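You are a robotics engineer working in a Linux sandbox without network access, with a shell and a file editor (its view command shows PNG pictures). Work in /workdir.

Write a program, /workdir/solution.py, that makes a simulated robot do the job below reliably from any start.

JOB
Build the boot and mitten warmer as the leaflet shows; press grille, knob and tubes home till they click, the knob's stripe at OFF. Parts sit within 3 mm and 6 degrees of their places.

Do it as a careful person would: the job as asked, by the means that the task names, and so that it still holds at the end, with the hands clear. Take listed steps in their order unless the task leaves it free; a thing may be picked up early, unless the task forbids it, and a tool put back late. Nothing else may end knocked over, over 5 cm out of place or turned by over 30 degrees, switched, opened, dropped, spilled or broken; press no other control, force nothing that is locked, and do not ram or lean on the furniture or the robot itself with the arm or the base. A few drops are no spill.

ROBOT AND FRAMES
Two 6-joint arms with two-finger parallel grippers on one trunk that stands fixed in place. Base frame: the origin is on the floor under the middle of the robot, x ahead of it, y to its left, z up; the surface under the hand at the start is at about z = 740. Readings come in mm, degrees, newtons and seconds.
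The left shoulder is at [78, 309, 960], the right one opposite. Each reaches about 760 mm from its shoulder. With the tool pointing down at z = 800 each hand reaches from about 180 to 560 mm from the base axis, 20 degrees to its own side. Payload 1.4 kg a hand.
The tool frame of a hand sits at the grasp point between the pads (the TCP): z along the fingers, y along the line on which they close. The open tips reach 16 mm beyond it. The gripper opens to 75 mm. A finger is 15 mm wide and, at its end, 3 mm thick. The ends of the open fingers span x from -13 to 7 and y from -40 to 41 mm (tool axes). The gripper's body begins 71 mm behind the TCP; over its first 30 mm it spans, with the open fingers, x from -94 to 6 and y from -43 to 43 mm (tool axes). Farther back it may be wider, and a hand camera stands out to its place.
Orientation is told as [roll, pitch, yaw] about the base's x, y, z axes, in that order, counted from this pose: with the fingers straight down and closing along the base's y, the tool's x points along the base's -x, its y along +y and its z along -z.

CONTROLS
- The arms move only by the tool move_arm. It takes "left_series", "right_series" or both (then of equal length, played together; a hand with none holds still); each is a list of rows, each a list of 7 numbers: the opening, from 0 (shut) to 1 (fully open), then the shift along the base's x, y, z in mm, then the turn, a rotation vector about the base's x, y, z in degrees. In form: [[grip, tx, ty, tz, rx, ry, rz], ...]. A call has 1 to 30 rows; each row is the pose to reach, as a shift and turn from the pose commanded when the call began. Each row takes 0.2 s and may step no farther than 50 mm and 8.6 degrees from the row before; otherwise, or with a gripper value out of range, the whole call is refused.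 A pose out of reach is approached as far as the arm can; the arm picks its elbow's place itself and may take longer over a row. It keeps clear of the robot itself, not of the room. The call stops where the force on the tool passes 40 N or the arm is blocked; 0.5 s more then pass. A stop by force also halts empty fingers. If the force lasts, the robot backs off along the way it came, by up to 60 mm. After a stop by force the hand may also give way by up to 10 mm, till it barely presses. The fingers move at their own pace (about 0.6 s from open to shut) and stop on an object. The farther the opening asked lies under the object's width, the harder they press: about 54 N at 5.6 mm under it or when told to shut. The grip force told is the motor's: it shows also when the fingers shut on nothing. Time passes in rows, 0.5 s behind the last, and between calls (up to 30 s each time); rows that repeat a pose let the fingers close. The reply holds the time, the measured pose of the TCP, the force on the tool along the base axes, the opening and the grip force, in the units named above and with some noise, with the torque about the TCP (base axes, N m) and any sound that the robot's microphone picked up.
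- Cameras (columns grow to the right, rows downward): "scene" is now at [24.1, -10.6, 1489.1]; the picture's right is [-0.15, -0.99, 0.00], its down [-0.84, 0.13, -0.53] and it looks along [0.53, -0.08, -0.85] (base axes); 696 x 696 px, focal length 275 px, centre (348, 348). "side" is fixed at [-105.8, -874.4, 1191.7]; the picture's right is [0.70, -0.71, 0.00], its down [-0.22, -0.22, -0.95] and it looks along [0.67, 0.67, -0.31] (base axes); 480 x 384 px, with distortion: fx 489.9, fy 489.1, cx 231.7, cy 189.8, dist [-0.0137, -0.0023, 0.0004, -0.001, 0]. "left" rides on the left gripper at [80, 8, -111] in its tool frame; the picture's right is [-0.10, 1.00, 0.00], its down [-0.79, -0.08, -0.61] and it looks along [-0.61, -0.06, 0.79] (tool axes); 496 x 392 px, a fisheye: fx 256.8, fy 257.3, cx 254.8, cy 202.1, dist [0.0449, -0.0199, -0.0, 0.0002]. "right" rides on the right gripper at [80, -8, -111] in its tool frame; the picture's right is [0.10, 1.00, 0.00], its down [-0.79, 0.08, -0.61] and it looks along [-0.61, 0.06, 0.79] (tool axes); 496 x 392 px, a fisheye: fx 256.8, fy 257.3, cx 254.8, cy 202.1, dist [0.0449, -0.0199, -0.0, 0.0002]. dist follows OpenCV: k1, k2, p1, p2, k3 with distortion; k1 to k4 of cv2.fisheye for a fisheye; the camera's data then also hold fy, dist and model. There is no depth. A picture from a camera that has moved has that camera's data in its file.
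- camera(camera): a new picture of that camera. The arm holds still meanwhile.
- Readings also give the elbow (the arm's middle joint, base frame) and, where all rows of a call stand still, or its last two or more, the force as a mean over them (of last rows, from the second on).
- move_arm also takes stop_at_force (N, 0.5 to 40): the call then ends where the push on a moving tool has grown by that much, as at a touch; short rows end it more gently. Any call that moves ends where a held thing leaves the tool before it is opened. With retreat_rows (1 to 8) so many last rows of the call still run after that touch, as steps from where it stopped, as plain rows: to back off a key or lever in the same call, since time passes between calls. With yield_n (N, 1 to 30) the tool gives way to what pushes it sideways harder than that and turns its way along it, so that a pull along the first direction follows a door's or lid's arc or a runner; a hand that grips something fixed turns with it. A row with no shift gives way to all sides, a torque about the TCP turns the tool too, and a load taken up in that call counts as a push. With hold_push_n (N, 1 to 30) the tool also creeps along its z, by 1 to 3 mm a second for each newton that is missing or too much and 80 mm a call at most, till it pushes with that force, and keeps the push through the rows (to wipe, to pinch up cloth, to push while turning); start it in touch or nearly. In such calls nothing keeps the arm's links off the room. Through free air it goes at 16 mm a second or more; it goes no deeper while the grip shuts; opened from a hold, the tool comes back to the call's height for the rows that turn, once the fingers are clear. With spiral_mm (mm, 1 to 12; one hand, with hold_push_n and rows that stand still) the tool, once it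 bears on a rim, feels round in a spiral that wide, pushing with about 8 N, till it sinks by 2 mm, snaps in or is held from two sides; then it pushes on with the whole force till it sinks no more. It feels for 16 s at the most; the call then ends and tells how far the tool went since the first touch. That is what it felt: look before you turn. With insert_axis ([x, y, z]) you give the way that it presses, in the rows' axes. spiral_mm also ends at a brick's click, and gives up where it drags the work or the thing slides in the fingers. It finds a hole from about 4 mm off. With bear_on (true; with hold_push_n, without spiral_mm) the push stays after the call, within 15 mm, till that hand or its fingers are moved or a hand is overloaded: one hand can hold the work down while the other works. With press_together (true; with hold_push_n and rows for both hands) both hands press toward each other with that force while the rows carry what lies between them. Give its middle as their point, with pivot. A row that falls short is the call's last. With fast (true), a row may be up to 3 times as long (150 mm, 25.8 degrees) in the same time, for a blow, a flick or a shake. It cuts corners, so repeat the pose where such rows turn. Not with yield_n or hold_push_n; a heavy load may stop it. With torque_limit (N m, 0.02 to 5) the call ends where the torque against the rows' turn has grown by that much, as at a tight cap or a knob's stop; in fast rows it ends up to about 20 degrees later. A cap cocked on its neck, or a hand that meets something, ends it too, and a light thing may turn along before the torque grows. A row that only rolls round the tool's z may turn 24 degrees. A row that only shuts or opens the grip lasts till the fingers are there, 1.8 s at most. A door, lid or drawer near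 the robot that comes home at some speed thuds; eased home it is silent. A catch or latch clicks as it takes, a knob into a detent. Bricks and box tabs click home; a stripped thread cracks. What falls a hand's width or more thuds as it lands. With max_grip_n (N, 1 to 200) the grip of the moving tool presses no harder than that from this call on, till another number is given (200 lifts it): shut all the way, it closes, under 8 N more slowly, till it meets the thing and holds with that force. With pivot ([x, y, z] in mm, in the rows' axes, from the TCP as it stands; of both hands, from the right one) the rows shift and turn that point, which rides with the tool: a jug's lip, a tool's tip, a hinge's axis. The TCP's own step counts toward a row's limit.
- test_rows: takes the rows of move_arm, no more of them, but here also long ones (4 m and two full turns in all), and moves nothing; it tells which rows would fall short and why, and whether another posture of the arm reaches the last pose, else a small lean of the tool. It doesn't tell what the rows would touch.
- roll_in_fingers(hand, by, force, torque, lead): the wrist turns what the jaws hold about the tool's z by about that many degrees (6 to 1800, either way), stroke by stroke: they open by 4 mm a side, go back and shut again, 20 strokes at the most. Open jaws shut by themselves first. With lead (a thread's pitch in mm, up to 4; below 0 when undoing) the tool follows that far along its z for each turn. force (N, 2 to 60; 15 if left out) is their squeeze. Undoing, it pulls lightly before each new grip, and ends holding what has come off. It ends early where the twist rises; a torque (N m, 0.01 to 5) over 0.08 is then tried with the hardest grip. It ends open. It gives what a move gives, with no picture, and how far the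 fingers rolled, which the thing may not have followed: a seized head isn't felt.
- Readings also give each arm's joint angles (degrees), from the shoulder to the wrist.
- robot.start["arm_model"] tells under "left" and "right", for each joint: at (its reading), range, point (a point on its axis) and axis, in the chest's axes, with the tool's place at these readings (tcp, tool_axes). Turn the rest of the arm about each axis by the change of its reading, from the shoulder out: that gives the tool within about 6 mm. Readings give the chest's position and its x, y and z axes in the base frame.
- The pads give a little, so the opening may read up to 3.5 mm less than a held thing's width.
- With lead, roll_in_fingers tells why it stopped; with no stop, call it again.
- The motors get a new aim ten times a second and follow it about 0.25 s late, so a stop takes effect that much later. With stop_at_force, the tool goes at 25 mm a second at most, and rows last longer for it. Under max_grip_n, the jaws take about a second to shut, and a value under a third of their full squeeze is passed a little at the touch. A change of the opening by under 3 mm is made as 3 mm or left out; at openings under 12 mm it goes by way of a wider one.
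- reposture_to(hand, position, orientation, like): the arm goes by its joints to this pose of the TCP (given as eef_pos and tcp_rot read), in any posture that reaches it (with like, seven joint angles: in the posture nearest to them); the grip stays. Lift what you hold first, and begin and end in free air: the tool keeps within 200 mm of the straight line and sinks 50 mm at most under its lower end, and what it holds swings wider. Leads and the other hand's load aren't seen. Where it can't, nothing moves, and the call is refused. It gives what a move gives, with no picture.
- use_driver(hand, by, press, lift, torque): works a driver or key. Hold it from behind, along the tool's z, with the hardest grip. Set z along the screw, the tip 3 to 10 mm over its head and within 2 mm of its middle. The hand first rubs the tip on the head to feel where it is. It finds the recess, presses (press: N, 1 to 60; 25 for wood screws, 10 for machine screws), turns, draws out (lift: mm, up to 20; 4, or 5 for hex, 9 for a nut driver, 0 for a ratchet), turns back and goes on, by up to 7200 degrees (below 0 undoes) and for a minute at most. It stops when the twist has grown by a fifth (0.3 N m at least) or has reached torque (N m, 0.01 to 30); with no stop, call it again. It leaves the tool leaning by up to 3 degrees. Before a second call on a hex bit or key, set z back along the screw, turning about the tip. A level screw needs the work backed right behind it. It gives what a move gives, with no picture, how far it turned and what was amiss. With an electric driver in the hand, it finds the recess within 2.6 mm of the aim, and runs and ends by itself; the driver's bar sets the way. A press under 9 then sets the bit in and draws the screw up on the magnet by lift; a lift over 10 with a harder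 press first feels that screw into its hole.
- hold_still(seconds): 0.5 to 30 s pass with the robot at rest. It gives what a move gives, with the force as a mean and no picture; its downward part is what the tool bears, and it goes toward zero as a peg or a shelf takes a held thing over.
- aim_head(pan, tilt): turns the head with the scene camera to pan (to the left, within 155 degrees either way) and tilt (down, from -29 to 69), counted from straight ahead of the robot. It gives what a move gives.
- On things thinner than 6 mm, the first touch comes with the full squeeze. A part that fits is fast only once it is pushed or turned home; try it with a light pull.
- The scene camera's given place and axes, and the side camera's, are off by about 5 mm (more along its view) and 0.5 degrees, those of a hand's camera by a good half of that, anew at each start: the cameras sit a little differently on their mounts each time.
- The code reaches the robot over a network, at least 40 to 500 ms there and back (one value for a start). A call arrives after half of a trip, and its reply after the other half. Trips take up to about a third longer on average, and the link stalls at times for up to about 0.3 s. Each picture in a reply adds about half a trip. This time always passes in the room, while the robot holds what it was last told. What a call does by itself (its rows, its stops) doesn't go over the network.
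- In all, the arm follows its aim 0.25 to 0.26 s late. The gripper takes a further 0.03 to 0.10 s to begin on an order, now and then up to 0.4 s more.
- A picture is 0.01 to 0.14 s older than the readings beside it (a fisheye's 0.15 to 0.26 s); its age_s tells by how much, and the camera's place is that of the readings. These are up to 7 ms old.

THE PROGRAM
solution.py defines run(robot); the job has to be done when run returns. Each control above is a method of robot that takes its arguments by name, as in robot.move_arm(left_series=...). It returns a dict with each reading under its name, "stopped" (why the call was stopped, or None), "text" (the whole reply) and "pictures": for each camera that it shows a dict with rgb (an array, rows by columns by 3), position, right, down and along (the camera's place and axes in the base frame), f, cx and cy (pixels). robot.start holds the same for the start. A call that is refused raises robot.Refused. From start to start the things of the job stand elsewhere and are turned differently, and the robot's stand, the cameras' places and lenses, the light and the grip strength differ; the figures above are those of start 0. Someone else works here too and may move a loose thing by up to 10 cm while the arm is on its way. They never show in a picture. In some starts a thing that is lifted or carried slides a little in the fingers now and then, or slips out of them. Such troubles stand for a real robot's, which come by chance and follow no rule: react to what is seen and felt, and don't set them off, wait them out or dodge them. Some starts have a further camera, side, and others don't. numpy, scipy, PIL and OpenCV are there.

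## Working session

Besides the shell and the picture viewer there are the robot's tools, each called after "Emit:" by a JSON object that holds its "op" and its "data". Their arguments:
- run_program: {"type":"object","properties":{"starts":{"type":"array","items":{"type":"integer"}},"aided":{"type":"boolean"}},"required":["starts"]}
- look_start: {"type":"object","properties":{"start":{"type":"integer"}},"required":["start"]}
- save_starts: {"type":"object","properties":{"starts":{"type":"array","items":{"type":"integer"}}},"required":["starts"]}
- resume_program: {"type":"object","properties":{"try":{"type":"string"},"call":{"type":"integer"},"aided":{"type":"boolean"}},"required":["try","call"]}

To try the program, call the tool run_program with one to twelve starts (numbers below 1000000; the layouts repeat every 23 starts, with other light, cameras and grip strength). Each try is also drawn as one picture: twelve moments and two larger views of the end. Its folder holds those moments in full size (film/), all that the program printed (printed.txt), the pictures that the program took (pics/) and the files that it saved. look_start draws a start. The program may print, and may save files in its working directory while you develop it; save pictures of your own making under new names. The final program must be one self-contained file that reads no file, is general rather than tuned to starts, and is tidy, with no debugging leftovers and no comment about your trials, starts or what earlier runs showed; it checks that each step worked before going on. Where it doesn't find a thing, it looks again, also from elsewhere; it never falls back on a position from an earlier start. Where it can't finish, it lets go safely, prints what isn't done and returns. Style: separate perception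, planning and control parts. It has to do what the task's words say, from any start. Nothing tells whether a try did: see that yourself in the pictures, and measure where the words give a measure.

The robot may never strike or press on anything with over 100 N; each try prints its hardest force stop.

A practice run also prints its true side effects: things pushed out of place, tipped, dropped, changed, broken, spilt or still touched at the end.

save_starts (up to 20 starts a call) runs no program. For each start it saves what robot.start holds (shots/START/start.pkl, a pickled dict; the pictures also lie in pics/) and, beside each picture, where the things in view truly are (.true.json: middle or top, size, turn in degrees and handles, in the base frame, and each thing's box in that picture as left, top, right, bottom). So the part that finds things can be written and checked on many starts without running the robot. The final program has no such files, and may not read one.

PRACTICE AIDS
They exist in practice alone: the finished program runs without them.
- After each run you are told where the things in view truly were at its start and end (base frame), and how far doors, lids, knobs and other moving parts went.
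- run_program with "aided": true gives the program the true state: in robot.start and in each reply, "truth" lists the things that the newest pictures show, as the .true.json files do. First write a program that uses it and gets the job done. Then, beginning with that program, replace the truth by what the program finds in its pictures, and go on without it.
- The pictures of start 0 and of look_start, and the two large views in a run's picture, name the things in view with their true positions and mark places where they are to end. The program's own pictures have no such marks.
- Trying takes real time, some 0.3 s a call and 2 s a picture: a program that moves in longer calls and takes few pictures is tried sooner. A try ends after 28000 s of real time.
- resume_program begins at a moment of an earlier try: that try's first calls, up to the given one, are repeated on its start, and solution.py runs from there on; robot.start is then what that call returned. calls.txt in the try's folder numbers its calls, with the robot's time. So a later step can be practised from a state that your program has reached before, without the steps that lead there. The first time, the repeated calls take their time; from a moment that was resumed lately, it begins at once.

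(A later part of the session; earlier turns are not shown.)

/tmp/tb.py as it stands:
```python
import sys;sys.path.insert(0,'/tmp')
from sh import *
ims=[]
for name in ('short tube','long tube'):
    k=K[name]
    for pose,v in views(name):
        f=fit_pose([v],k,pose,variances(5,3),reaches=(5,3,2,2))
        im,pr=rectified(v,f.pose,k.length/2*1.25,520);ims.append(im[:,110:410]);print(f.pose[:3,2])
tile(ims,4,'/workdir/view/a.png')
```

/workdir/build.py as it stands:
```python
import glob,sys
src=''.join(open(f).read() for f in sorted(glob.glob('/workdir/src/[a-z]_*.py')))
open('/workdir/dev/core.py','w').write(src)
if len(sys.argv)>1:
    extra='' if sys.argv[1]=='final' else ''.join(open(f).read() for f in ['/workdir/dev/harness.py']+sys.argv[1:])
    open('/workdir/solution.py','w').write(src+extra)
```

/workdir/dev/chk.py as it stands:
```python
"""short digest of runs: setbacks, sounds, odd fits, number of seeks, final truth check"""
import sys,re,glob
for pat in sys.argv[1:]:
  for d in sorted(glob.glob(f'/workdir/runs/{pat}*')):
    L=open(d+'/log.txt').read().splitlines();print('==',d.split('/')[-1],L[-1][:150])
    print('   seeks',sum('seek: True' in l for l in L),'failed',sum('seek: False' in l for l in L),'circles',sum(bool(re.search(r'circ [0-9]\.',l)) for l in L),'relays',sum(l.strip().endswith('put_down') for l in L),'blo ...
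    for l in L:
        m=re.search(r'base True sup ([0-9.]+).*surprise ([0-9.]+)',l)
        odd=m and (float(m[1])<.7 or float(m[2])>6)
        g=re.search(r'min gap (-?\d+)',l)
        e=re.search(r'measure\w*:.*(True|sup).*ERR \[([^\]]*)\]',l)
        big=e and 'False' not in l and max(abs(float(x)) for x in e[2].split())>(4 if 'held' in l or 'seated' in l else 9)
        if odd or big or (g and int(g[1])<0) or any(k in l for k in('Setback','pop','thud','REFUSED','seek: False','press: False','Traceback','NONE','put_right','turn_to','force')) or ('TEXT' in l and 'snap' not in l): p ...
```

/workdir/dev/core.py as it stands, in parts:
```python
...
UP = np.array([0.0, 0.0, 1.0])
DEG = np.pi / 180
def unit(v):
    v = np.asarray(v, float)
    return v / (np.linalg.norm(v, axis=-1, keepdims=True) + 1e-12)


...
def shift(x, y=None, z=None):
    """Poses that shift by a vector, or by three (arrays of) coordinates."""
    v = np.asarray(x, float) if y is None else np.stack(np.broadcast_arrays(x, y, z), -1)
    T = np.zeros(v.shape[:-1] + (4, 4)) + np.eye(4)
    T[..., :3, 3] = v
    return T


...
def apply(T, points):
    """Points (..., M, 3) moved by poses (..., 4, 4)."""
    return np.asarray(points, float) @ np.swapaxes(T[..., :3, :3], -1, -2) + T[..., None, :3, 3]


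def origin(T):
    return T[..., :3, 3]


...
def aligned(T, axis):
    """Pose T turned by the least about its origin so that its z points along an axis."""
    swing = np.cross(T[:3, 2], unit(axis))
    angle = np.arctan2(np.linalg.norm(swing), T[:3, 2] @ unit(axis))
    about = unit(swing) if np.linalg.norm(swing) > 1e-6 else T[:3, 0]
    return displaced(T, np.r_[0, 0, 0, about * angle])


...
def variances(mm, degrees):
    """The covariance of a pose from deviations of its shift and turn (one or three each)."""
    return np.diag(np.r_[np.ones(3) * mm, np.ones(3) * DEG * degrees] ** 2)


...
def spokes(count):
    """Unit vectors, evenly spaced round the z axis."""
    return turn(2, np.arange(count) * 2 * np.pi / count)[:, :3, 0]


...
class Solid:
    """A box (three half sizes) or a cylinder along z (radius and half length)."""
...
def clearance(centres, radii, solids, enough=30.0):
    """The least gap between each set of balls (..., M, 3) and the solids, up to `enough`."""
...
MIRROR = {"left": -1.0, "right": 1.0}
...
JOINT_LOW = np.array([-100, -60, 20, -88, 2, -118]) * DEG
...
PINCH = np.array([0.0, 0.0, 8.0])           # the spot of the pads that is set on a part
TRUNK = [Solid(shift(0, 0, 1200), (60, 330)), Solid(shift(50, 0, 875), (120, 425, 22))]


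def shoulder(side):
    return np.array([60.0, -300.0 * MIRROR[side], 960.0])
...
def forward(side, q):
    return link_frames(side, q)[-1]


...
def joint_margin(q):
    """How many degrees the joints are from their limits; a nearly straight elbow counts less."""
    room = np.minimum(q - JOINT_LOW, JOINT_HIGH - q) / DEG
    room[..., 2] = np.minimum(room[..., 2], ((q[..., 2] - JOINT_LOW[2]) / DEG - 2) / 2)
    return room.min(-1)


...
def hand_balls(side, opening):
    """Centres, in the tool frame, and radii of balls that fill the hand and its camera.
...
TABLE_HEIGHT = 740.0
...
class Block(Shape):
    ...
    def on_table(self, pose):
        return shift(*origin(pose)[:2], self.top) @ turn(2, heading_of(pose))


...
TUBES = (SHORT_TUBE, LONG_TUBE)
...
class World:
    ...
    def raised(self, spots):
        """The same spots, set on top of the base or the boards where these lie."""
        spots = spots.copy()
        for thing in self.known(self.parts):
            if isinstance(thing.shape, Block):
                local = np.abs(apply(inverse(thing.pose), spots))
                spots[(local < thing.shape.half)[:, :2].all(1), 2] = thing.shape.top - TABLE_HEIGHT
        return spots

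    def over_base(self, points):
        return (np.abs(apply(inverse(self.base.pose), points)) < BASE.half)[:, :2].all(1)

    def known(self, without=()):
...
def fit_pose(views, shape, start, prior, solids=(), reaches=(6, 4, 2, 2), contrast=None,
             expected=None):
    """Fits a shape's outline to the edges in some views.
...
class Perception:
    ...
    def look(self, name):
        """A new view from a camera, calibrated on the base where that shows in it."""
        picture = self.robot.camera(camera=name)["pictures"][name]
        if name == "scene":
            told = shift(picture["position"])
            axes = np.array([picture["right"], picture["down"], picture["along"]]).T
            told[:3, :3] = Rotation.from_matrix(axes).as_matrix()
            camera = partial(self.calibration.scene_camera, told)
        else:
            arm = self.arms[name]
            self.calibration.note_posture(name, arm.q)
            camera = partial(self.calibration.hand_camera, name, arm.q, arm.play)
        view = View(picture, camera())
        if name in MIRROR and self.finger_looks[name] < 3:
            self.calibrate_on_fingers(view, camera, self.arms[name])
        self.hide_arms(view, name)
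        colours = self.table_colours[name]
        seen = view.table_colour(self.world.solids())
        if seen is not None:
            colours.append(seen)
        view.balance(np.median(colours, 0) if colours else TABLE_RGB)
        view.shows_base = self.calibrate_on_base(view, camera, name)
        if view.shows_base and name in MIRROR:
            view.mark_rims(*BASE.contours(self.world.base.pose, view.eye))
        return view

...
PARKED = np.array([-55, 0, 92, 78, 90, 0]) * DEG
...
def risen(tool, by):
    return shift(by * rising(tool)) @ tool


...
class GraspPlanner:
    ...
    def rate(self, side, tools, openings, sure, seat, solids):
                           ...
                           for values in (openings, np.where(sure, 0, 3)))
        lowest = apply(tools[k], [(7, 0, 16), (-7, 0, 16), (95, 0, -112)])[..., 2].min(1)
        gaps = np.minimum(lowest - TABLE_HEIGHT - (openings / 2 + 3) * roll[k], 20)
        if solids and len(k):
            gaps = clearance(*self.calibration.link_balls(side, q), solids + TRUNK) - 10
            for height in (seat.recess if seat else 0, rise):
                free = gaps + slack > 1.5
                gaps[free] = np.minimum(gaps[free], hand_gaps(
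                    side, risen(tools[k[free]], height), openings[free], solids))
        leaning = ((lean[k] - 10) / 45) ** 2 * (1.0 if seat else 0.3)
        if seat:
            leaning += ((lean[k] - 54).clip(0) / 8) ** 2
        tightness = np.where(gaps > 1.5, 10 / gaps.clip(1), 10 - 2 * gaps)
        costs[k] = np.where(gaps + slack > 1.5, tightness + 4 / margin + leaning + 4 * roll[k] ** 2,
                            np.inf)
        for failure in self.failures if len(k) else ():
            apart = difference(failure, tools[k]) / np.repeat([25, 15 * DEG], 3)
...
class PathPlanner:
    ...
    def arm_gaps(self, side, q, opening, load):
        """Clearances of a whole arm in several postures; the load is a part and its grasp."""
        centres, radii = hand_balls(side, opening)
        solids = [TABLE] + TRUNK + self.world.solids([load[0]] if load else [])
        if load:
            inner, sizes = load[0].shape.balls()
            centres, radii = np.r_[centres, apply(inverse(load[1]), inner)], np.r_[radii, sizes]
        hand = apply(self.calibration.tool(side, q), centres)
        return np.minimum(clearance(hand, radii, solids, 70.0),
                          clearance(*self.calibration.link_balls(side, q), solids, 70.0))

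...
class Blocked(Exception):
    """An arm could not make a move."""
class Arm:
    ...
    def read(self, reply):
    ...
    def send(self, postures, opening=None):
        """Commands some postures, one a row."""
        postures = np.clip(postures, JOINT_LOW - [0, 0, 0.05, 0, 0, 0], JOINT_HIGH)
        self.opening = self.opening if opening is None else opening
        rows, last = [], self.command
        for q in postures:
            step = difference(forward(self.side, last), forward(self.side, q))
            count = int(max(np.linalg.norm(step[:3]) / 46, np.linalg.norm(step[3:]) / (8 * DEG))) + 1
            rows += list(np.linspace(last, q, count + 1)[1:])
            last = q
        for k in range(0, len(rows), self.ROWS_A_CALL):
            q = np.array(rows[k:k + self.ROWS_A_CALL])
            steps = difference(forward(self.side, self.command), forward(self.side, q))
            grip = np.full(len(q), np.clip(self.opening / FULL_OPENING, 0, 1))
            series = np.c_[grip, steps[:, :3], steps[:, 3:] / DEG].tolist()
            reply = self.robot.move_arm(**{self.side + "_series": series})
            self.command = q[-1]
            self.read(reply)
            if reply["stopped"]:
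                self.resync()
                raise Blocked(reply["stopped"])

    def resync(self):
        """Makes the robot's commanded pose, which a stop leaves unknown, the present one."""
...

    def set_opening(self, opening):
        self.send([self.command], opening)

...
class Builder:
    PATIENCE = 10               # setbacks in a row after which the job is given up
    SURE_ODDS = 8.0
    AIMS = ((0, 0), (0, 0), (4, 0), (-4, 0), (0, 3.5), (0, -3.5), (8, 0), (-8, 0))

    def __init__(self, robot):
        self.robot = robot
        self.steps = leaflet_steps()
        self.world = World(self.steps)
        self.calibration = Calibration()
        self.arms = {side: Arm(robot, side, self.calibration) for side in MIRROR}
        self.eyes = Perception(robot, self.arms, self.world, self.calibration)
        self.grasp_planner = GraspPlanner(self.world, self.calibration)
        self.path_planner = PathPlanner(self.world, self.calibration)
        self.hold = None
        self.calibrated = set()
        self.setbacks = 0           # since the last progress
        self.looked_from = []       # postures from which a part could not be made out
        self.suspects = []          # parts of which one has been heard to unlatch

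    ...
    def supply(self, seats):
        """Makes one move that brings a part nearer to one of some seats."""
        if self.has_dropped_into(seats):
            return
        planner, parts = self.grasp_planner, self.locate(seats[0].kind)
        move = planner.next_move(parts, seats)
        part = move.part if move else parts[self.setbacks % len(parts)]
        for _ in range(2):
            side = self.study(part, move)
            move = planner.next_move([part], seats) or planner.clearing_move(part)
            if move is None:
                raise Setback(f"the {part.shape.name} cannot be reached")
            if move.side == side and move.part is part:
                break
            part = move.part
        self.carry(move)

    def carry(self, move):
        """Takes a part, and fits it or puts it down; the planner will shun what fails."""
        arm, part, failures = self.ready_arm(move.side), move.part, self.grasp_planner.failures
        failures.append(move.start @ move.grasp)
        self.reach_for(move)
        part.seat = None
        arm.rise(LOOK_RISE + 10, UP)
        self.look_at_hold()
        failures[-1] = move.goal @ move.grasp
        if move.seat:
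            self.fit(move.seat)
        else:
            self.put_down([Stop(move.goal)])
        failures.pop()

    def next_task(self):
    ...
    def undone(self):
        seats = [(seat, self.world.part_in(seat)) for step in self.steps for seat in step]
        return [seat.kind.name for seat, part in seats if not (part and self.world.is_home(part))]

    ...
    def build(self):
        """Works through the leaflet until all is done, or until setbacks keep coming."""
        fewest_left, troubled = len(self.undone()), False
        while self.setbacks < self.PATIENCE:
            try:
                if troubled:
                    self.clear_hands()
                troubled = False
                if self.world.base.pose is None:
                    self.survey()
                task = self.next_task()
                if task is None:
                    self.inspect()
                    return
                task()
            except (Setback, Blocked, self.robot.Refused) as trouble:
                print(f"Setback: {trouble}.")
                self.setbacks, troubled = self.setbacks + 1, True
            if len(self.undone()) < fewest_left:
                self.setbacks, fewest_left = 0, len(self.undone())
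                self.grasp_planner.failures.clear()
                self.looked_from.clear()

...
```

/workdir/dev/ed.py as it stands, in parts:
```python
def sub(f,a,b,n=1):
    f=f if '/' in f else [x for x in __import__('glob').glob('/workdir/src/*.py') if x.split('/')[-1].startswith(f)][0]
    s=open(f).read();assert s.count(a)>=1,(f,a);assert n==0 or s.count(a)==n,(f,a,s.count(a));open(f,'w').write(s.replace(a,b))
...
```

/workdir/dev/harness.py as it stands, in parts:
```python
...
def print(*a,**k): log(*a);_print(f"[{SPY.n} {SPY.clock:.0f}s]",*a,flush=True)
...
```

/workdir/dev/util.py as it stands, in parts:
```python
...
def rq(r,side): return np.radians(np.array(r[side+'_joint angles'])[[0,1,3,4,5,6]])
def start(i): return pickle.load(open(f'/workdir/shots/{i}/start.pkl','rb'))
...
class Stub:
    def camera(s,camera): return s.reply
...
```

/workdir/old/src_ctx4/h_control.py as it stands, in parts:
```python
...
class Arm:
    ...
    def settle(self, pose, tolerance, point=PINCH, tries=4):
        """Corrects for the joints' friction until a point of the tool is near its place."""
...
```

```bash
cd /workdir/dev; cat ed.py; cat > e30.py <<'E'
from ed import *
# out of reach
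sub('h','''            if reply["stopped"]:
                self.resync()
                raise Blocked(reply["stopped"])
''','''            if reply["stopped"] or "out of reach" in reply["text"]:
                self.resync()
                raise Blocked(reply["stopped"] or "a pose is out of reach")
''')
sub('h','''    def set_opening(self, opening):''','''    def settle(self):
        """Waits until the arm is at rest even in a picture, which lags behind the readings."""
        self.read(self.robot.hold_still(seconds=0.5))

    def set_opening(self, opening):''')
sub('f','''        picture = self.robot.camera(camera=name)["pictures"][name]
''','''        if name in MIRROR:
            self.arms[name].settle()
        picture = self.robot.camera(camera=name)["pictures"][name]
''')
# body
sub('b','''TRUNK = [Solid(shift(0, 0, 1200), (60, 330)), Solid(shift(50, 0, 875), (120, 425, 22))]
''','''TRUNK = [Solid(shift(0, 0, 1200), (60, 330)), Solid(shift(50, 0, 875), (120, 425, 22))]
BODY_ROOM = [Solid(shift(50, 0, 800), (140, 425, 100)),     # what the hand is not let into
             *(Solid(shift(60, y, 950), (80, 60)) for y in (-300, 300))]
''')
sub('b','''((q[..., 2] - JOINT_LOW[2]) / DEG - 2) / 2)''','''((q[..., 2] - JOINT_LOW[2]) / DEG - 2) / 3)''')
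sub('g','''side, risen(tools[k[free]], height), openings[free], solids))''','''side, risen(tools[k[free]], height), openings[free], solids + BODY_ROOM))''')
sub('g','''        return np.minimum(clearance(hand, radii, solids, 70.0),''','''        return np.minimum(clearance(hand, radii, solids + BODY_ROOM, 70.0),''')
# resting tubes
sub('c','''    def over_base(self, points):''','''    def resting(self, tube, pose):
        """How a tube that lies near a pose must rest on table and boards, with a covariance."""
        way, along = unit(pose[:3, 2] * [1, 1, 0]), np.linspace(0, tube.length / 2, 16)[1:, None]
        rests = []
        for middle in origin(pose) * [1, 1, 0] + np.r_[[0 * UP], 8 * spokes(6)]:
            back, front = (self.raised(middle + sense * along * way)[:, 2:] for sense in (-1, 1))
            slopes = (front.T - back) / (along + along.T)
            heights = back + slopes * along
            rests.append((heights.max(), slopes.flat[heights.argmax()]))
        (height, slope), (height_spread, slope_spread) = np.mean(rests, 0), np.std(rests, 0)
        pose = aligned(pose, way + slope * UP)
        pose[2, 3] = TABLE_HEIGHT + tube.radius + height
        pitching = np.r_[0, 0, 0, np.cross(way, UP)] * (0.01 + 1.5 * slope_spread + 0.15 * abs(slope))
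        return pose, variances((8, 8, 0.6 + 1.5 * height_spread), (0, 0, 4)) + np.outer(pitching, pitching)

    def over_base(self, points):''')
sub('f','''        if isinstance(thing.shape, Block):
            thing.pose = thing.shape.on_table(fit.pose)
            return True
''','''        if isinstance(thing.shape, Block):
            thing.pose = thing.shape.on_table(fit.pose)
            return True
        if thing.shape in TUBES and abs(fit.pose[2, 2]) < 0.5:
            expected, doubt = self.world.resting(thing.shape, fit.pose)
            rested = fit_pose([view], thing.shape, fit.pose, doubt, solids, (3, 2, 2), None, expected)
            fit = rested if rested.support > fit.support - 0.1 else fit
''')
E
python e30.py; cd ..; python build.py; cd dev; time python tb.py
```

```text
def sub(f,a,b,n=1):
    f=f if '/' in f else [x for x in __import__('glob').glob('/workdir/src/*.py') if x.split('/')[-1].startswith(f)][0]
    s=open(f).read();assert s.count(a)>=1,(f,a);assert n==0 or s.count(a)==n,(f,a,s.count(a));open(f,'w').write(s.replace(a,b))
def cut(f,a,b,new):
    """replace from the start of a up to (not including) b"""
    f=f if '/' in f else [x for x in __import__('glob').glob('/workdir/src/*.py') if x.split('/')[-1].startswith(f)][0]
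    s=open(f).read();assert s.count(a)==1,(f,a,s.count(a));i=s.index(a);j=s.index(b,i+len(a)) if b else len(s);open(f,'w').write(s[:i]+new+s[j:])
near 121 xy [2.18 4.58 6.58] z [-4.06 -2.19 -0.3   1.26  2.79] tilt [0.42 1.91 3.88]
far 225 xy [ 2.08  5.1  16.26] z [-7.38 -1.46 -0.21  0.89  2.29] tilt [0.26 2.32 4.54]
far short 120 xy [ 1.94  4.58 15.24] z [-8.33 -3.57 -0.32  1.05  2.75] tilt [0.24 2.98 9.31]
leaning 97 xy [ 2.42  6.83 18.17] z [-7.24 -2.64 -0.17  1.57  3.11] tilt [ 1.25  4.12 10.19]
board 10 xy [2.01 2.14 2.49] z [-0.7  -0.6  -0.4  -0.15 -0.05] tilt [0.18 0.88 0.89]
real	1m12.805s
user	1m5.939s
sys	0m2.518s
```

```bash
cd /workdir/dev; cat > e31.py <<'E'
from ed import *
sub('i','''    PATIENCE = 10               # setbacks in a row after which the job is given up''','''    PATIENCE = 20               # tries without progress after which the job is given up''')
sub('i','''        self.setbacks = 0           # since the last progress''','''        self.tries = 0              # since the last progress''')
sub('i','''parts[self.setbacks % len(parts)]''','''parts[self.tries % len(parts)]''')
sub('i','''        """Takes a part, and fits it or puts it down; the planner will shun what fails."""''','''        """Takes a part, and fits it or puts it down; the planner will shun what leads nowhere."""''')
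sub('i','''        failures.pop()
''','''        if move.seat or self.tries < 2:
            failures.pop()
''')
sub('i','''        """Works through the leaflet until all is done, or until setbacks keep coming."""''','''        """Works through the leaflet until all is done, or until it gets no further."""''')
sub('i','''        while self.setbacks < self.PATIENCE:''','''        while self.tries < self.PATIENCE:''')
sub('i','''                self.setbacks, troubled = self.setbacks + 1, True
''','''                troubled = True
            self.tries += 1
''')
sub('i','''                self.setbacks, fewest_left = 0, len(self.undone())''','''                self.tries, fewest_left = 0, len(self.undone())''')
E
python e31.py; cd ..; python build.py dev/full.py; cat dev/p.py; cd dev; python - <<'E'
from util import *
for s in MIRROR:
    h,r=hand_balls(s,75.);print(clearance(apply(forward(s,PARKED),h),r,BODY_ROOM,200.))
    print([int(clearance(apply(forward(s,rq(start(i),s)),h),r,BODY_ROOM,200.)) for i in range(23)])
E
```

```text
import sys; sys.path.insert(0,'/workdir/dev')
from util import *
def make(i,flip=False):
    steps=leaflet_steps();w=World(steps);cal=Calibration()
    for t in truth(i):
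        s,T=tshape(t)
        th=[x for x in [w.base]+w.fixtures+w.parts if x.shape is s and x.pose is None][0];th.pose=T@turn(0,np.pi) if flip and s in TUBES else T
    return steps,w,cal
def desc(T): return f"{180-lean_of(T)/DEG:.0f}"
def plan_all(steps,w,cal,only=None):
    P=GraspPlanner(w,cal);line=[]
    for step in steps:
        seats=list(step)
        if only and seats[0].kind not in only:
            for st in seats:
                p=w.loose(st.kind)[0];p.pose=w.goal(st);p.seat=st
            continue
        while seats:
            parts=[p for p in w.loose(seats[0].kind) if p.pose is not None]
            if not parts: line.append('MISSING');break
            s=parts[0].shape.name[:3]+':';c=None
            for n in range(6):
                m=P.next_move(parts,seats)
                if m is None: m=P.clearing_move(parts[0]);s+='[clear]'
                if m is None: break
                c=c or m.cost
                s+=f"{m.side[0].upper()}{'' if m.sure else '*'}{desc(m.start@m.grasp)}>{desc(m.goal@m.grasp)}"+('' if m.seat else ',');m.part.pose=m.goal
                if m.seat: break
            if m is None or not m.seat: s+='FAIL';st=seats[0];p=parts[0];p.pose=w.goal(st)
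            else: st=m.seat;p=m.part
            p.seat=st;seats.remove(st)
            if st.clicks and P.pressing_move(p) is None: s+='NOPRESS'
            if c is None or c>6 or 'NOPRESS' in s or 'FAIL' in s: line.append(s+f"({c or 0:.0f})")
    return ' '.join(line)
if __name__=='__main__':
  T='T' in sys.argv
  for i in map(int,[a for a in sys.argv[1:] if a!='T']):
   for flip in (0,1)[:1+T]:
    t0=time.time();r=plan_all(*make(i,flip),only=TUBES if T else None);print(i,flip,f'{time.time()-t0:.0f}s',r,flush=True)
132.30962872840092
[102, 145, 144, 87, 84, 92, 113, 77, 118, 110, 119, 84, 102, 87, 154, 78, 125, 143, 145, 140, 122, 84, 89]
132.30962872840092
[117, 133, 97, 139, 113, 120, 132, 128, 119, 137, 130, 92, 149, 147, 132, 110, 83, 117, 104, 131, 116, 93, 120]
```

Emit:
{"op": "run_program", "data": {"starts": [2,3,5,6,7,31], "aided": true}}

```text
start 2: the program ran to its end; ended at 892 s after 451 calls; force stops 0; side effects: none; picture: runs/030_start2/film.png
truly, at the start (base frame, mm): blower base middle [504.0, -13.0, 773.0], turned 168.0 degrees; fan impeller middle [439.0, 158.0, 753.0], turned -172.0 degrees; charcoal cartridge middle [359.0, -154.0, 760.0], turned -6.0 degrees; charcoal cartridge middle [282.0, -91.0, 760.0], turned -115.0 degrees; boot nozzle middle [671.0, -284.0, 774.0], turned 39.0 degrees; mitten nozzle middle [366.0, -315.0, 779.0], turned -125.0 degrees; mitten nozzle middle [588.0, -373.0, 779.0], turned -121.0 degrees; boot nozzle middle [350.0, -244.0, 774.0], turned -83.0 degrees; long air tube middle [581.0, 445.0, 765.0], turned -124.0 degrees; short air tube middle [473.0, 408.0, 768.0], turned 100.0 degrees; short air tube middle [401.0, 256.0, 756.0], turned -167.0 degrees; long air tube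 middle [592.0, 381.0, 762.0], turned -102.0 degrees; fan grille middle [357.0, 253.0, 750.0], turned 88.0 degrees; timer knob middle [415.0, -246.0, 749.0], turned 47.0 degrees; tube board middle [502.0, 412.0, 753.0], turned -116.0 degrees; nozzle rack middle [500.0, -270.0, 749.0], turned -90.0 degrees
truly, at the end (base frame, mm): blower base middle [504.0, -13.0, 773.0], turned 168.0 degrees; fan impeller middle [603.0, 1.0, 788.0], turned 148.0 degrees; charcoal cartridge middle [530.0, 16.0, 795.0], turned 5.0 degrees; charcoal cartridge middle [476.0, 28.0, 795.0], turned -141.0 degrees; boot nozzle middle [604.0, -74.0, 927.0], turned 36.0 degrees; mitten nozzle middle [460.0, -43.0, 886.0], turned -99.0 degrees; mitten nozzle middle [532.0, -58.0, 886.0], turned -41.0 degrees; boot nozzle middle [387.0, -27.0, 927.0], turned 93.0 degrees; long air tube middle [387.0, -27.0, 843.0], turned -19.0 degrees; short air tube middle [532.0, -58.0, 820.0], turned -132.0 degrees; short air tube middle [459.0, -42.0, 820.0], turned -150.0 degrees; long air tube middle [604.0, -73.0, 843.0], turned 177.0 degrees; fan grille middle [604.0, 0.0, 799.0], turned -6.0 degrees; timer knob middle [408.0, 42.0, 805.0], turned 168.0 degrees; tube board middle [502.0, 412.0, 753.0], turned -116.0 degrees
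[451 892s] UNDONE [] real 991s cpu 71s pics 96

start 3: the program ran to its end; ended at 1120 s after 541 calls; force stops 0; side effects: none; picture: runs/030_start3/film.png
truly, at the start (base frame, mm): blower base middle [480.0, 46.0, 773.0], turned -134.0 degrees; fan impeller middle [302.0, 459.0, 753.0], turned 24.0 degrees; charcoal cartridge middle [275.0, -119.0, 760.0], turned -154.0 degrees; charcoal cartridge middle [345.0, -268.0, 760.0], turned -127.0 degrees; boot nozzle middle [602.0, -358.0, 774.0], turned 168.0 degrees; mitten nozzle middle [281.0, -200.0, 779.0], turned 159.0 degrees; mitten nozzle middle [411.0, -451.0, 779.0], turned -42.0 degrees; boot nozzle middle [278.0, -21.0, 774.0], turned -23.0 degrees; long air tube middle [582.0, 641.0, 756.0], turned 65.0 degrees; short air tube middle [626.0, 377.0, 756.0], turned -51.0 degrees; short air tube middle [470.0, 298.0, 756.0], turned 74.0 degrees; long air tube middle [554.0, 451.0, 768.0], turned 92.0 degrees; fan grille middle [300.0, 275.0, 750.0], turned -98.0 degrees; timer knob middle [322.0, -344.0, 749.0], turned 116.0 degrees; nozzle rack middle [450.0, -270.0, 749.0], turned -90.0 degrees; tube board middle [540.0, 381.0, 753.0], turned -75.0 degrees
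truly, at the end (base frame, mm): blower base middle [480.0, 46.0, 773.0], turned -134.0 degrees; fan impeller middle [521.0, 139.0, 788.0], turned -13.0 degrees; charcoal cartridge middle [469.0, 84.0, 795.0], turned -40.0 degrees; charcoal cartridge middle [430.0, 44.0, 795.0], turned 106.0 degrees; boot nozzle middle [431.0, -61.0, 927.0], turned 161.0 degrees; mitten nozzle middle [482.0, -7.0, 886.0], turned 130.0 degrees; mitten nozzle middle [533.0, 47.0, 886.0], turned 50.0 degrees; boot nozzle middle [584.0, 100.0, 927.0], turned -36.0 degrees; long air tube middle [431.0, -60.0, 843.0], turned -46.0 degrees; short air tube middle [482.0, -7.0, 820.0], turned 114.0 degrees; short air tube middle [533.0, 47.0, 820.0], turned -171.0 degrees; long air tube middle [584.0, 100.0, 843.0], turned 68.0 degrees; fan grille middle [521.0, 138.0, 799.0], turned 53.0 degrees; timer knob middle [383.0, -6.0, 805.0], turned -134.0 degrees; nozzle rack middle [450.0, -270.0, 749.0], turned -90.0 degrees
[440 929s] Setback: the long tube has come loose.
[487 1019s] Setback: the long tube has come loose.
[541 1120s] UNDONE [] real 1255s cpu 85s pics 112

start 5: the program ran to its end; ended at 983 s after 477 calls; force stops 0; side effects: none; picture: runs/030_start5/film.png
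truly, at the start (base frame, mm): blower base middle [541.0, -23.0, 773.0], turned -89.0 degrees; fan impeller middle [369.0, 67.0, 753.0], turned 130.0 degrees; charcoal cartridge middle [687.0, -409.0, 760.0], turned 20.0 degrees; charcoal cartridge middle [427.0, -431.0, 760.0], turned 15.0 degrees; boot nozzle middle [652.0, -321.0, 774.0], turned -61.0 degrees; mitten nozzle middle [408.0, -146.0, 779.0], turned 52.0 degrees; mitten nozzle middle [425.0, -537.0, 779.0], turned -114.0 degrees; boot nozzle middle [419.0, -369.0, 774.0], turned 106.0 degrees; long air tube middle [563.0, 499.0, 756.0], turned -87.0 degrees; short air tube middle [407.0, 278.0, 756.0], turned -136.0 degrees; short air tube middle [578.0, 192.0, 768.0], turned -15.0 degrees; long air tube middle [595.0, 324.0, 765.0], turned 119.0 degrees; fan grille middle [408.0, 346.0, 750.0], turned -17.0 degrees; timer knob middle [511.0, -512.0, 749.0], turned -10.0 degrees; nozzle rack middle [550.0, -320.0, 749.0], turned -90.0 degrees; tube board middle [544.0, 297.0, 753.0], turned -89.0 degrees
truly, at the end (base frame, mm): blower base middle [541.0, -23.0, 773.0], turned -89.0 degrees; fan impeller middle [505.0, 71.0, 788.0], turned 124.0 degrees; charcoal cartridge middle [507.0, -4.0, 795.0], turned 111.0 degrees; charcoal cartridge middle [508.0, -60.0, 795.0], turned -119.0 degrees; boot nozzle middle [577.0, 88.0, 927.0], turned -37.0 degrees; mitten nozzle middle [579.0, -60.0, 886.0], turned 91.0 degrees; mitten nozzle middle [578.0, 14.0, 886.0], turned -82.0 degrees; boot nozzle middle [581.0, -134.0, 927.0], turned 17.0 degrees; long air tube middle [577.0, 89.0, 843.0], turned 8.0 degrees; short air tube middle [578.0, 15.0, 820.0], turned 4.0 degrees; short air tube middle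 [580.0, -59.0, 820.0], turned -160.0 degrees; long air tube middle [581.0, -133.0, 843.0], turned 107.0 degrees; fan grille middle [505.0, 71.0, 799.0], turned 104.0 degrees; timer knob middle [509.0, -129.0, 805.0], turned -88.0 degrees
[398 829s] Setback: the long tube has come loose.
[477 983s] UNDONE [] real 1069s cpu 57s pics 99

start 6: the program ran to its end; ended at 1083 s after 462 calls; force stops 0; side effects: none; picture: runs/030_start6/film.png
truly, at the start (base frame, mm): blower base middle [419.0, -81.0, 773.0], turned -90.0 degrees; fan impeller middle [279.0, -217.0, 753.0], turned 117.0 degrees; charcoal cartridge middle [472.0, -594.0, 760.0], turned -54.0 degrees; charcoal cartridge middle [579.0, -432.0, 760.0], turned 67.0 degrees; boot nozzle middle [630.0, -291.0, 774.0], turned 106.0 degrees; mitten nozzle middle [336.0, -299.0, 779.0], turned 20.0 degrees; mitten nozzle middle [410.0, -613.0, 779.0], turned -111.0 degrees; boot nozzle middle [393.0, -456.0, 774.0], turned -144.0 degrees; long air tube middle [469.0, 398.0, 763.0], turned -111.0 degrees; short air tube middle [479.0, 274.0, 756.0], turned 144.0 degrees; short air tube middle [516.0, 209.0, 756.0], turned 16.0 degrees; long air tube middle [559.0, 355.0, 768.0], turned 113.0 degrees; fan grille middle [410.0, 267.0, 750.0], turned 89.0 degrees; timer knob middle [417.0, -332.0, 749.0], turned -103.0 degrees; nozzle rack middle [500.0, -420.0, 749.0], turned -90.0 degrees; tube board middle [586.0, 288.0, 753.0], turned -69.0 degrees
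truly, at the end (base frame, mm): blower base middle [419.0, -81.0, 773.0], turned -90.0 degrees; fan impeller middle [385.0, 14.0, 788.0], turned 167.0 degrees; charcoal cartridge middle [385.0, -117.0, 795.0], turned -1.0 degrees; charcoal cartridge middle [385.0, -60.0, 795.0], turned 60.0 degrees; boot nozzle middle [457.0, 30.0, 927.0], turned -173.0 degrees; mitten nozzle middle [457.0, -44.0, 886.0], turned -100.0 degrees; mitten nozzle middle [457.0, -118.0, 886.0], turned -17.0 degrees; boot nozzle middle [457.0, -191.0, 927.0], turned -51.0 degrees; long air tube middle [457.0, 30.0, 843.0], turned 107.0 degrees; short air tube middle [457.0, -44.0, 820.0], turned 111.0 degrees; short air tube middle [457.0, -118.0, 820.0], turned 10.0 degrees; long air tube middle [457.0, -192.0, 843.0], turned -169.0 degrees; fan grille middle [385.0, 14.0, 799.0], turned -15.0 degrees; timer knob middle [385.0, -186.0, 805.0], turned -88.0 degrees; nozzle rack middle [500.0, -420.0, 749.0], turned -90.0 degrees
[462 1083s] UNDONE [] real 1122s cpu 75s pics 95

start 7: the program ran to its end; ended at 957 s after 432 calls; force stops 0; side effects: none; picture: runs/030_start7/film.png
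truly, at the start (base frame, mm): blower base middle [363.0, 36.0, 773.0], turned -94.0 degrees; fan impeller middle [629.0, 388.0, 753.0], turned -40.0 degrees; charcoal cartridge middle [540.0, -9.0, 760.0], turned -88.0 degrees; charcoal cartridge middle [659.0, -116.0, 760.0], turned -150.0 degrees; boot nozzle middle [601.0, -21.0, 774.0], turned 102.0 degrees; mitten nozzle middle [502.0, 61.0, 779.0], turned 139.0 degrees; mitten nozzle middle [584.0, -426.0, 779.0], turned 8.0 degrees; boot nozzle middle [370.0, -173.0, 774.0], turned -141.0 degrees; long air tube middle [518.0, 591.0, 762.0], turned 10.0 degrees; short air tube middle [427.0, 394.0, 756.0], turned -176.0 degrees; short air tube middle [421.0, 303.0, 756.0], turned 163.0 degrees; long air tube middle [428.0, 535.0, 756.0], turned 166.0 degrees; fan grille middle [341.0, 368.0, 750.0], turned 40.0 degrees; timer knob middle [401.0, -293.0, 749.0], turned -119.0 degrees; nozzle rack middle [500.0, -220.0, 749.0], turned -90.0 degrees; tube board middle [504.0, 400.0, 753.0], turned -88.0 degrees
truly, at the end (base frame, mm): blower base middle [363.0, 36.0, 773.0], turned -94.0 degrees; fan impeller middle [336.0, 133.0, 788.0], turned -21.0 degrees; charcoal cartridge middle [330.0, 58.0, 795.0], turned -167.0 degrees; charcoal cartridge middle [326.0, 2.0, 795.0], turned -57.0 degrees; boot nozzle middle [409.0, 144.0, 927.0], turned 47.0 degrees; mitten nozzle middle [404.0, 70.0, 886.0], turned -74.0 degrees; mitten nozzle middle [398.0, -4.0, 886.0], turned 53.0 degrees; boot nozzle middle [393.0, -78.0, 927.0], turned -3.0 degrees; long air tube middle [408.0, 144.0, 843.0], turned -43.0 degrees; short air tube middle [403.0, 70.0, 820.0], turned 103.0 degrees; short air tube middle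 [398.0, -4.0, 820.0], turned -123.0 degrees; long air tube middle [393.0, -77.0, 843.0], turned -134.0 degrees; fan grille middle [335.0, 133.0, 799.0], turned -8.0 degrees; timer knob middle [322.0, -66.0, 805.0], turned -94.0 degrees; tube board middle [505.0, 400.0, 753.0], turned -88.0 degrees
[294 652s] Setback: something is in the fingers' way.
[330 739s] Setback: something is in the fingers' way.
[432 957s] UNDONE [] real 1037s cpu 86s pics 90

start 31: the program ran to its end; ended at 1041 s after 547 calls; force stops 0; side effects: none; picture: runs/030_start31/film.png
truly, at the start (base frame, mm): blower base middle [452.0, 88.0, 773.0], turned -90.0 degrees; fan impeller middle [608.0, 94.0, 753.0], turned -100.0 degrees; charcoal cartridge middle [432.0, -323.0, 760.0], turned 108.0 degrees; charcoal cartridge middle [422.0, -239.0, 760.0], turned 42.0 degrees; boot nozzle middle [313.0, -284.0, 774.0], turned 102.0 degrees; mitten nozzle middle [596.0, 21.0, 779.0], turned 140.0 degrees; mitten nozzle middle [308.0, -62.0, 779.0], turned -169.0 degrees; boot nozzle middle [378.0, -105.0, 774.0], turned 102.0 degrees; long air tube middle [591.0, 527.0, 768.0], turned 99.0 degrees; short air tube middle [387.0, 408.0, 756.0], turned -54.0 degrees; short air tube middle [429.0, 347.0, 756.0], turned -21.0 degrees; long air tube middle [615.0, 470.0, 764.0], turned 102.0 degrees; fan grille middle [303.0, 410.0, 750.0], turned -157.0 degrees; timer knob middle [334.0, 8.0, 749.0], turned -79.0 degrees; nozzle rack middle [500.0, -220.0, 749.0], turned -90.0 degrees; tube board middle [544.0, 455.0, 753.0], turned -102.0 degrees
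truly, at the end (base frame, mm): blower base middle [452.0, 88.0, 773.0], turned -90.0 degrees; fan impeller middle [418.0, 183.0, 788.0], turned -39.0 degrees; charcoal cartridge middle [418.0, 108.0, 795.0], turned -163.0 degrees; charcoal cartridge middle [418.0, 52.0, 795.0], turned -131.0 degrees; boot nozzle middle [491.0, -23.0, 927.0], turned 26.0 degrees; mitten nozzle middle [490.0, 52.0, 886.0], turned 125.0 degrees; mitten nozzle middle [490.0, 125.0, 886.0], turned 159.0 degrees; boot nozzle middle [490.0, 200.0, 927.0], turned -138.0 degrees; long air tube middle [491.0, -23.0, 843.0], turned 99.0 degrees; short air tube middle [490.0, 51.0, 820.0], turned 134.0 degrees; short air tube middle [490.0, 125.0, 820.0], turned -14.0 degrees; long air tube middle [490.0, 199.0, 843.0], turned -15.0 degrees; fan grille middle [418.0, 183.0, 799.0], turned -2.0 degrees; timer knob middle [419.0, -17.0, 805.0], turned -89.0 degrees; tube board middle [544.0, 455.0, 753.0], turned -102.0 degrees
[51 101s] Setback: the grille is not as expected.
[442 856s] Setback: the long tube has come loose.
[492 945s] Setback: the long tube has come loose.
[547 1041s] UNDONE [] real 1190s cpu 76s pics 114
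```

```bash
cd /workdir; python dev/chk.py 030; for s in 2 3 5 6 7 31; do grep -o "surprise [0-9.]*" runs/030_start$s/log.txt | awk '{s+=$2;n++}END{print s/n}'; done
```

```text
== 030_start2 [451   892] UNDONE [] real 991s cpu 71s pics 96
   seeks 13 failed 0 circles 7 relays 2 blocked 0
   [119   238] put_right 
   [129   259]  turn_to_off 
   [331   655]  measure_held: sup 0.75 vis 0.64 moved 1.8mm 1.1d at [1.4 0.9 9.6] ax 28.9 -0.3 ERR [-2.1  5.   0. ] tilt est 81 true 81 
== 030_start3 [541  1120] UNDONE [] real 1255s cpu 85s pics 112
   seeks 15 failed 0 circles 8 relays 5 blocked 0
   [151   304]  measure_held: sup 0.98 vis 0.68 moved 1.0mm 2.1d at [ 4.2 -0.2 26.2] ax -13.0 0.0 ERR [ 1.2 -4.9 -2.7] tilt est 2 true 1 
   [232   486]  measure_held: sup 0.93 vis 0.65 moved 0.6mm 0.5d at [-15.3   0.3  27.7] ax 36.6 -0.3 ERR [-1.7 -4.1  0.3] tilt est 90 true 90 
   [312   658]  measure_held: sup 0.84 vis 0.80 moved 3.7mm 0.9d at [-3.8  0.3  9. ] ax -137.0 -0.2 ERR [ 4.6 -1.5  1.5] tilt est 90 true 90 
   [440   929]   TEXT move_arm None pop
   [440   929] Setback: the long tube has come loose.
   [451   947] put_right 
   [479   999]  measure_held: sup 0.92 vis 0.63 moved 1.5mm 2.0d at [1.7 0.5 6.5] ax 33.0 0.1 ERR [ 1.1 -0.1  5. ] tilt est 2 true 0 
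   [486  1017]   TEXT move_arm None pop
   [487  1019] Setback: the long tube has come loose.
   [498  1037] put_right 
== 030_start31 [547  1041] UNDONE [] real 1190s cpu 76s pics 114
   seeks 14 failed 5 circles 15 relays 4 blocked 0
   [ 51   101] Setback: the grille is not as expected.
   [363   698]   seek: False 
   [420   807]   seek: False 
   [427   822]   seek: False 
   [434   838]   seek: False 
   [441   853]   TEXT move_arm None pop
   [442   856] Setback: the long tube has come loose.
   [453   874] put_right 
   [484   927]   measure_held: sup 0.99 vis 0.61 moved 4.0mm 5.6d at [ 0.2 -0.4  5. ] ax 35.5 -0.2 ERR [-1.6 -0.8  5.5] tilt est 6 true 1 
   [488   939]   TEXT move_arm None pop
   [489   942]   seek: False 
   [492   945]   measure_held: sup 0.85 vis 0.59 moved 0.3mm 0.6d at [ 0.2 -0.6  4.8] ax 36.2 -0.2 ERR [-1.8  0.   5.1] tilt est 1 true 6 
   [492   945] Setback: the long tube has come loose.
   [495   948]  measure_held: sup 0.89 vis 0.60 moved 0.1mm 0.3d at [ 0.1 -0.6  4.8] ax 35.9 -0.4 ERR [-2.3  0.1  4.9] tilt est 1 true 6 
   [503   962] put_right 
== 030_start5 [477   983] UNDONE [] real 1069s cpu 57s pics 99
   seeks 13 failed 1 circles 10 relays 3 blocked 0
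   [210   433]  measure_held: sup 0.84 vis 0.47 moved 2.7mm 3.6d at [-36.1  -0.4   5.8] ax 93.8 0.8 ERR [-0.8 -2.1  4.1] tilt est 90 true 90 
   [394   822]   TEXT move_arm None pop
   [395   825]   seek: False 
   [398   829] Setback: the long tube has come loose.
   [409   847] put_right 
   [437   899]  measure_held: sup 0.81 vis 0.62 moved 0.8mm 1.0d at [ 0.7 -0.1  8.3] ax 31.1 -0.2 ERR [-2.4  0.2  4.2] tilt est 1 true 0 
   [442   911]   measure_held: sup 0.93 vis 0.62 moved 1.3mm 0.5d at [ 1.2 -0.4  8.2] ax 30.4 -0.4 ERR [-0.1 -0.1  4.3] tilt est 1 true 1 
== 030_start6 [462  1083] UNDONE [] real 1122s cpu 75s pics 95
   seeks 13 failed 2 circles 6 relays 3 blocked 0
   [154   344]   measure_held: sup 1.00 vis 0.62 moved 0.8mm 0.8d at [ 7.7  0.2 23.5] ax -24.5 0.1 ERR [ 4.3 -1.7 -3.4] tilt est 0 true 2 
   [158   358]   seek: False 
   [161   362]   measure_held: sup 0.97 vis 0.65 moved 1.0mm 0.8d at [ 7.5  0.3 23.3] ax -24.5 0.0 ERR [ 4.5 -1.5 -3.3] tilt est 0 true 2 
   [167   383]   seek: False 
   [170   387]   measure_held: sup 0.99 vis 0.63 moved 1.0mm 0.7d at [ 7.6  0.2 23.4] ax -24.6 -0.0 ERR [ 4.9 -1.2 -3.6] tilt est 0 true 1 
== 030_start7 [432   957] UNDONE [] real 1037s cpu 86s pics 90
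   seeks 13 failed 1 circles 11 relays 1 blocked 0
   [123   261]  measure_held: sup 0.99 vis 0.72 moved 1.8mm 1.1d at [ 8.4 -0.3 26.2] ax -24.0 0.0 ERR [ 4.1 -2.5 -3. ] tilt est 1 true 0 
   [151   324]  measure_held: sup 1.00 vis 0.71 moved 1.3mm 0.6d at [10.5  0.  21. ] ax -39.4 0.2 ERR [ 4.2  0.3 -0.6] tilt est 0 true 1 
   [217   476]   seek: False 
   [294   652] Setback: something is in the fingers' way.
   [330   739] Setback: something is in the fingers' way.
   [331   740]  route: left 65 min gap -10 
1.61111
1.55593
1.45745
1.26098
1.79535
1.63448
```

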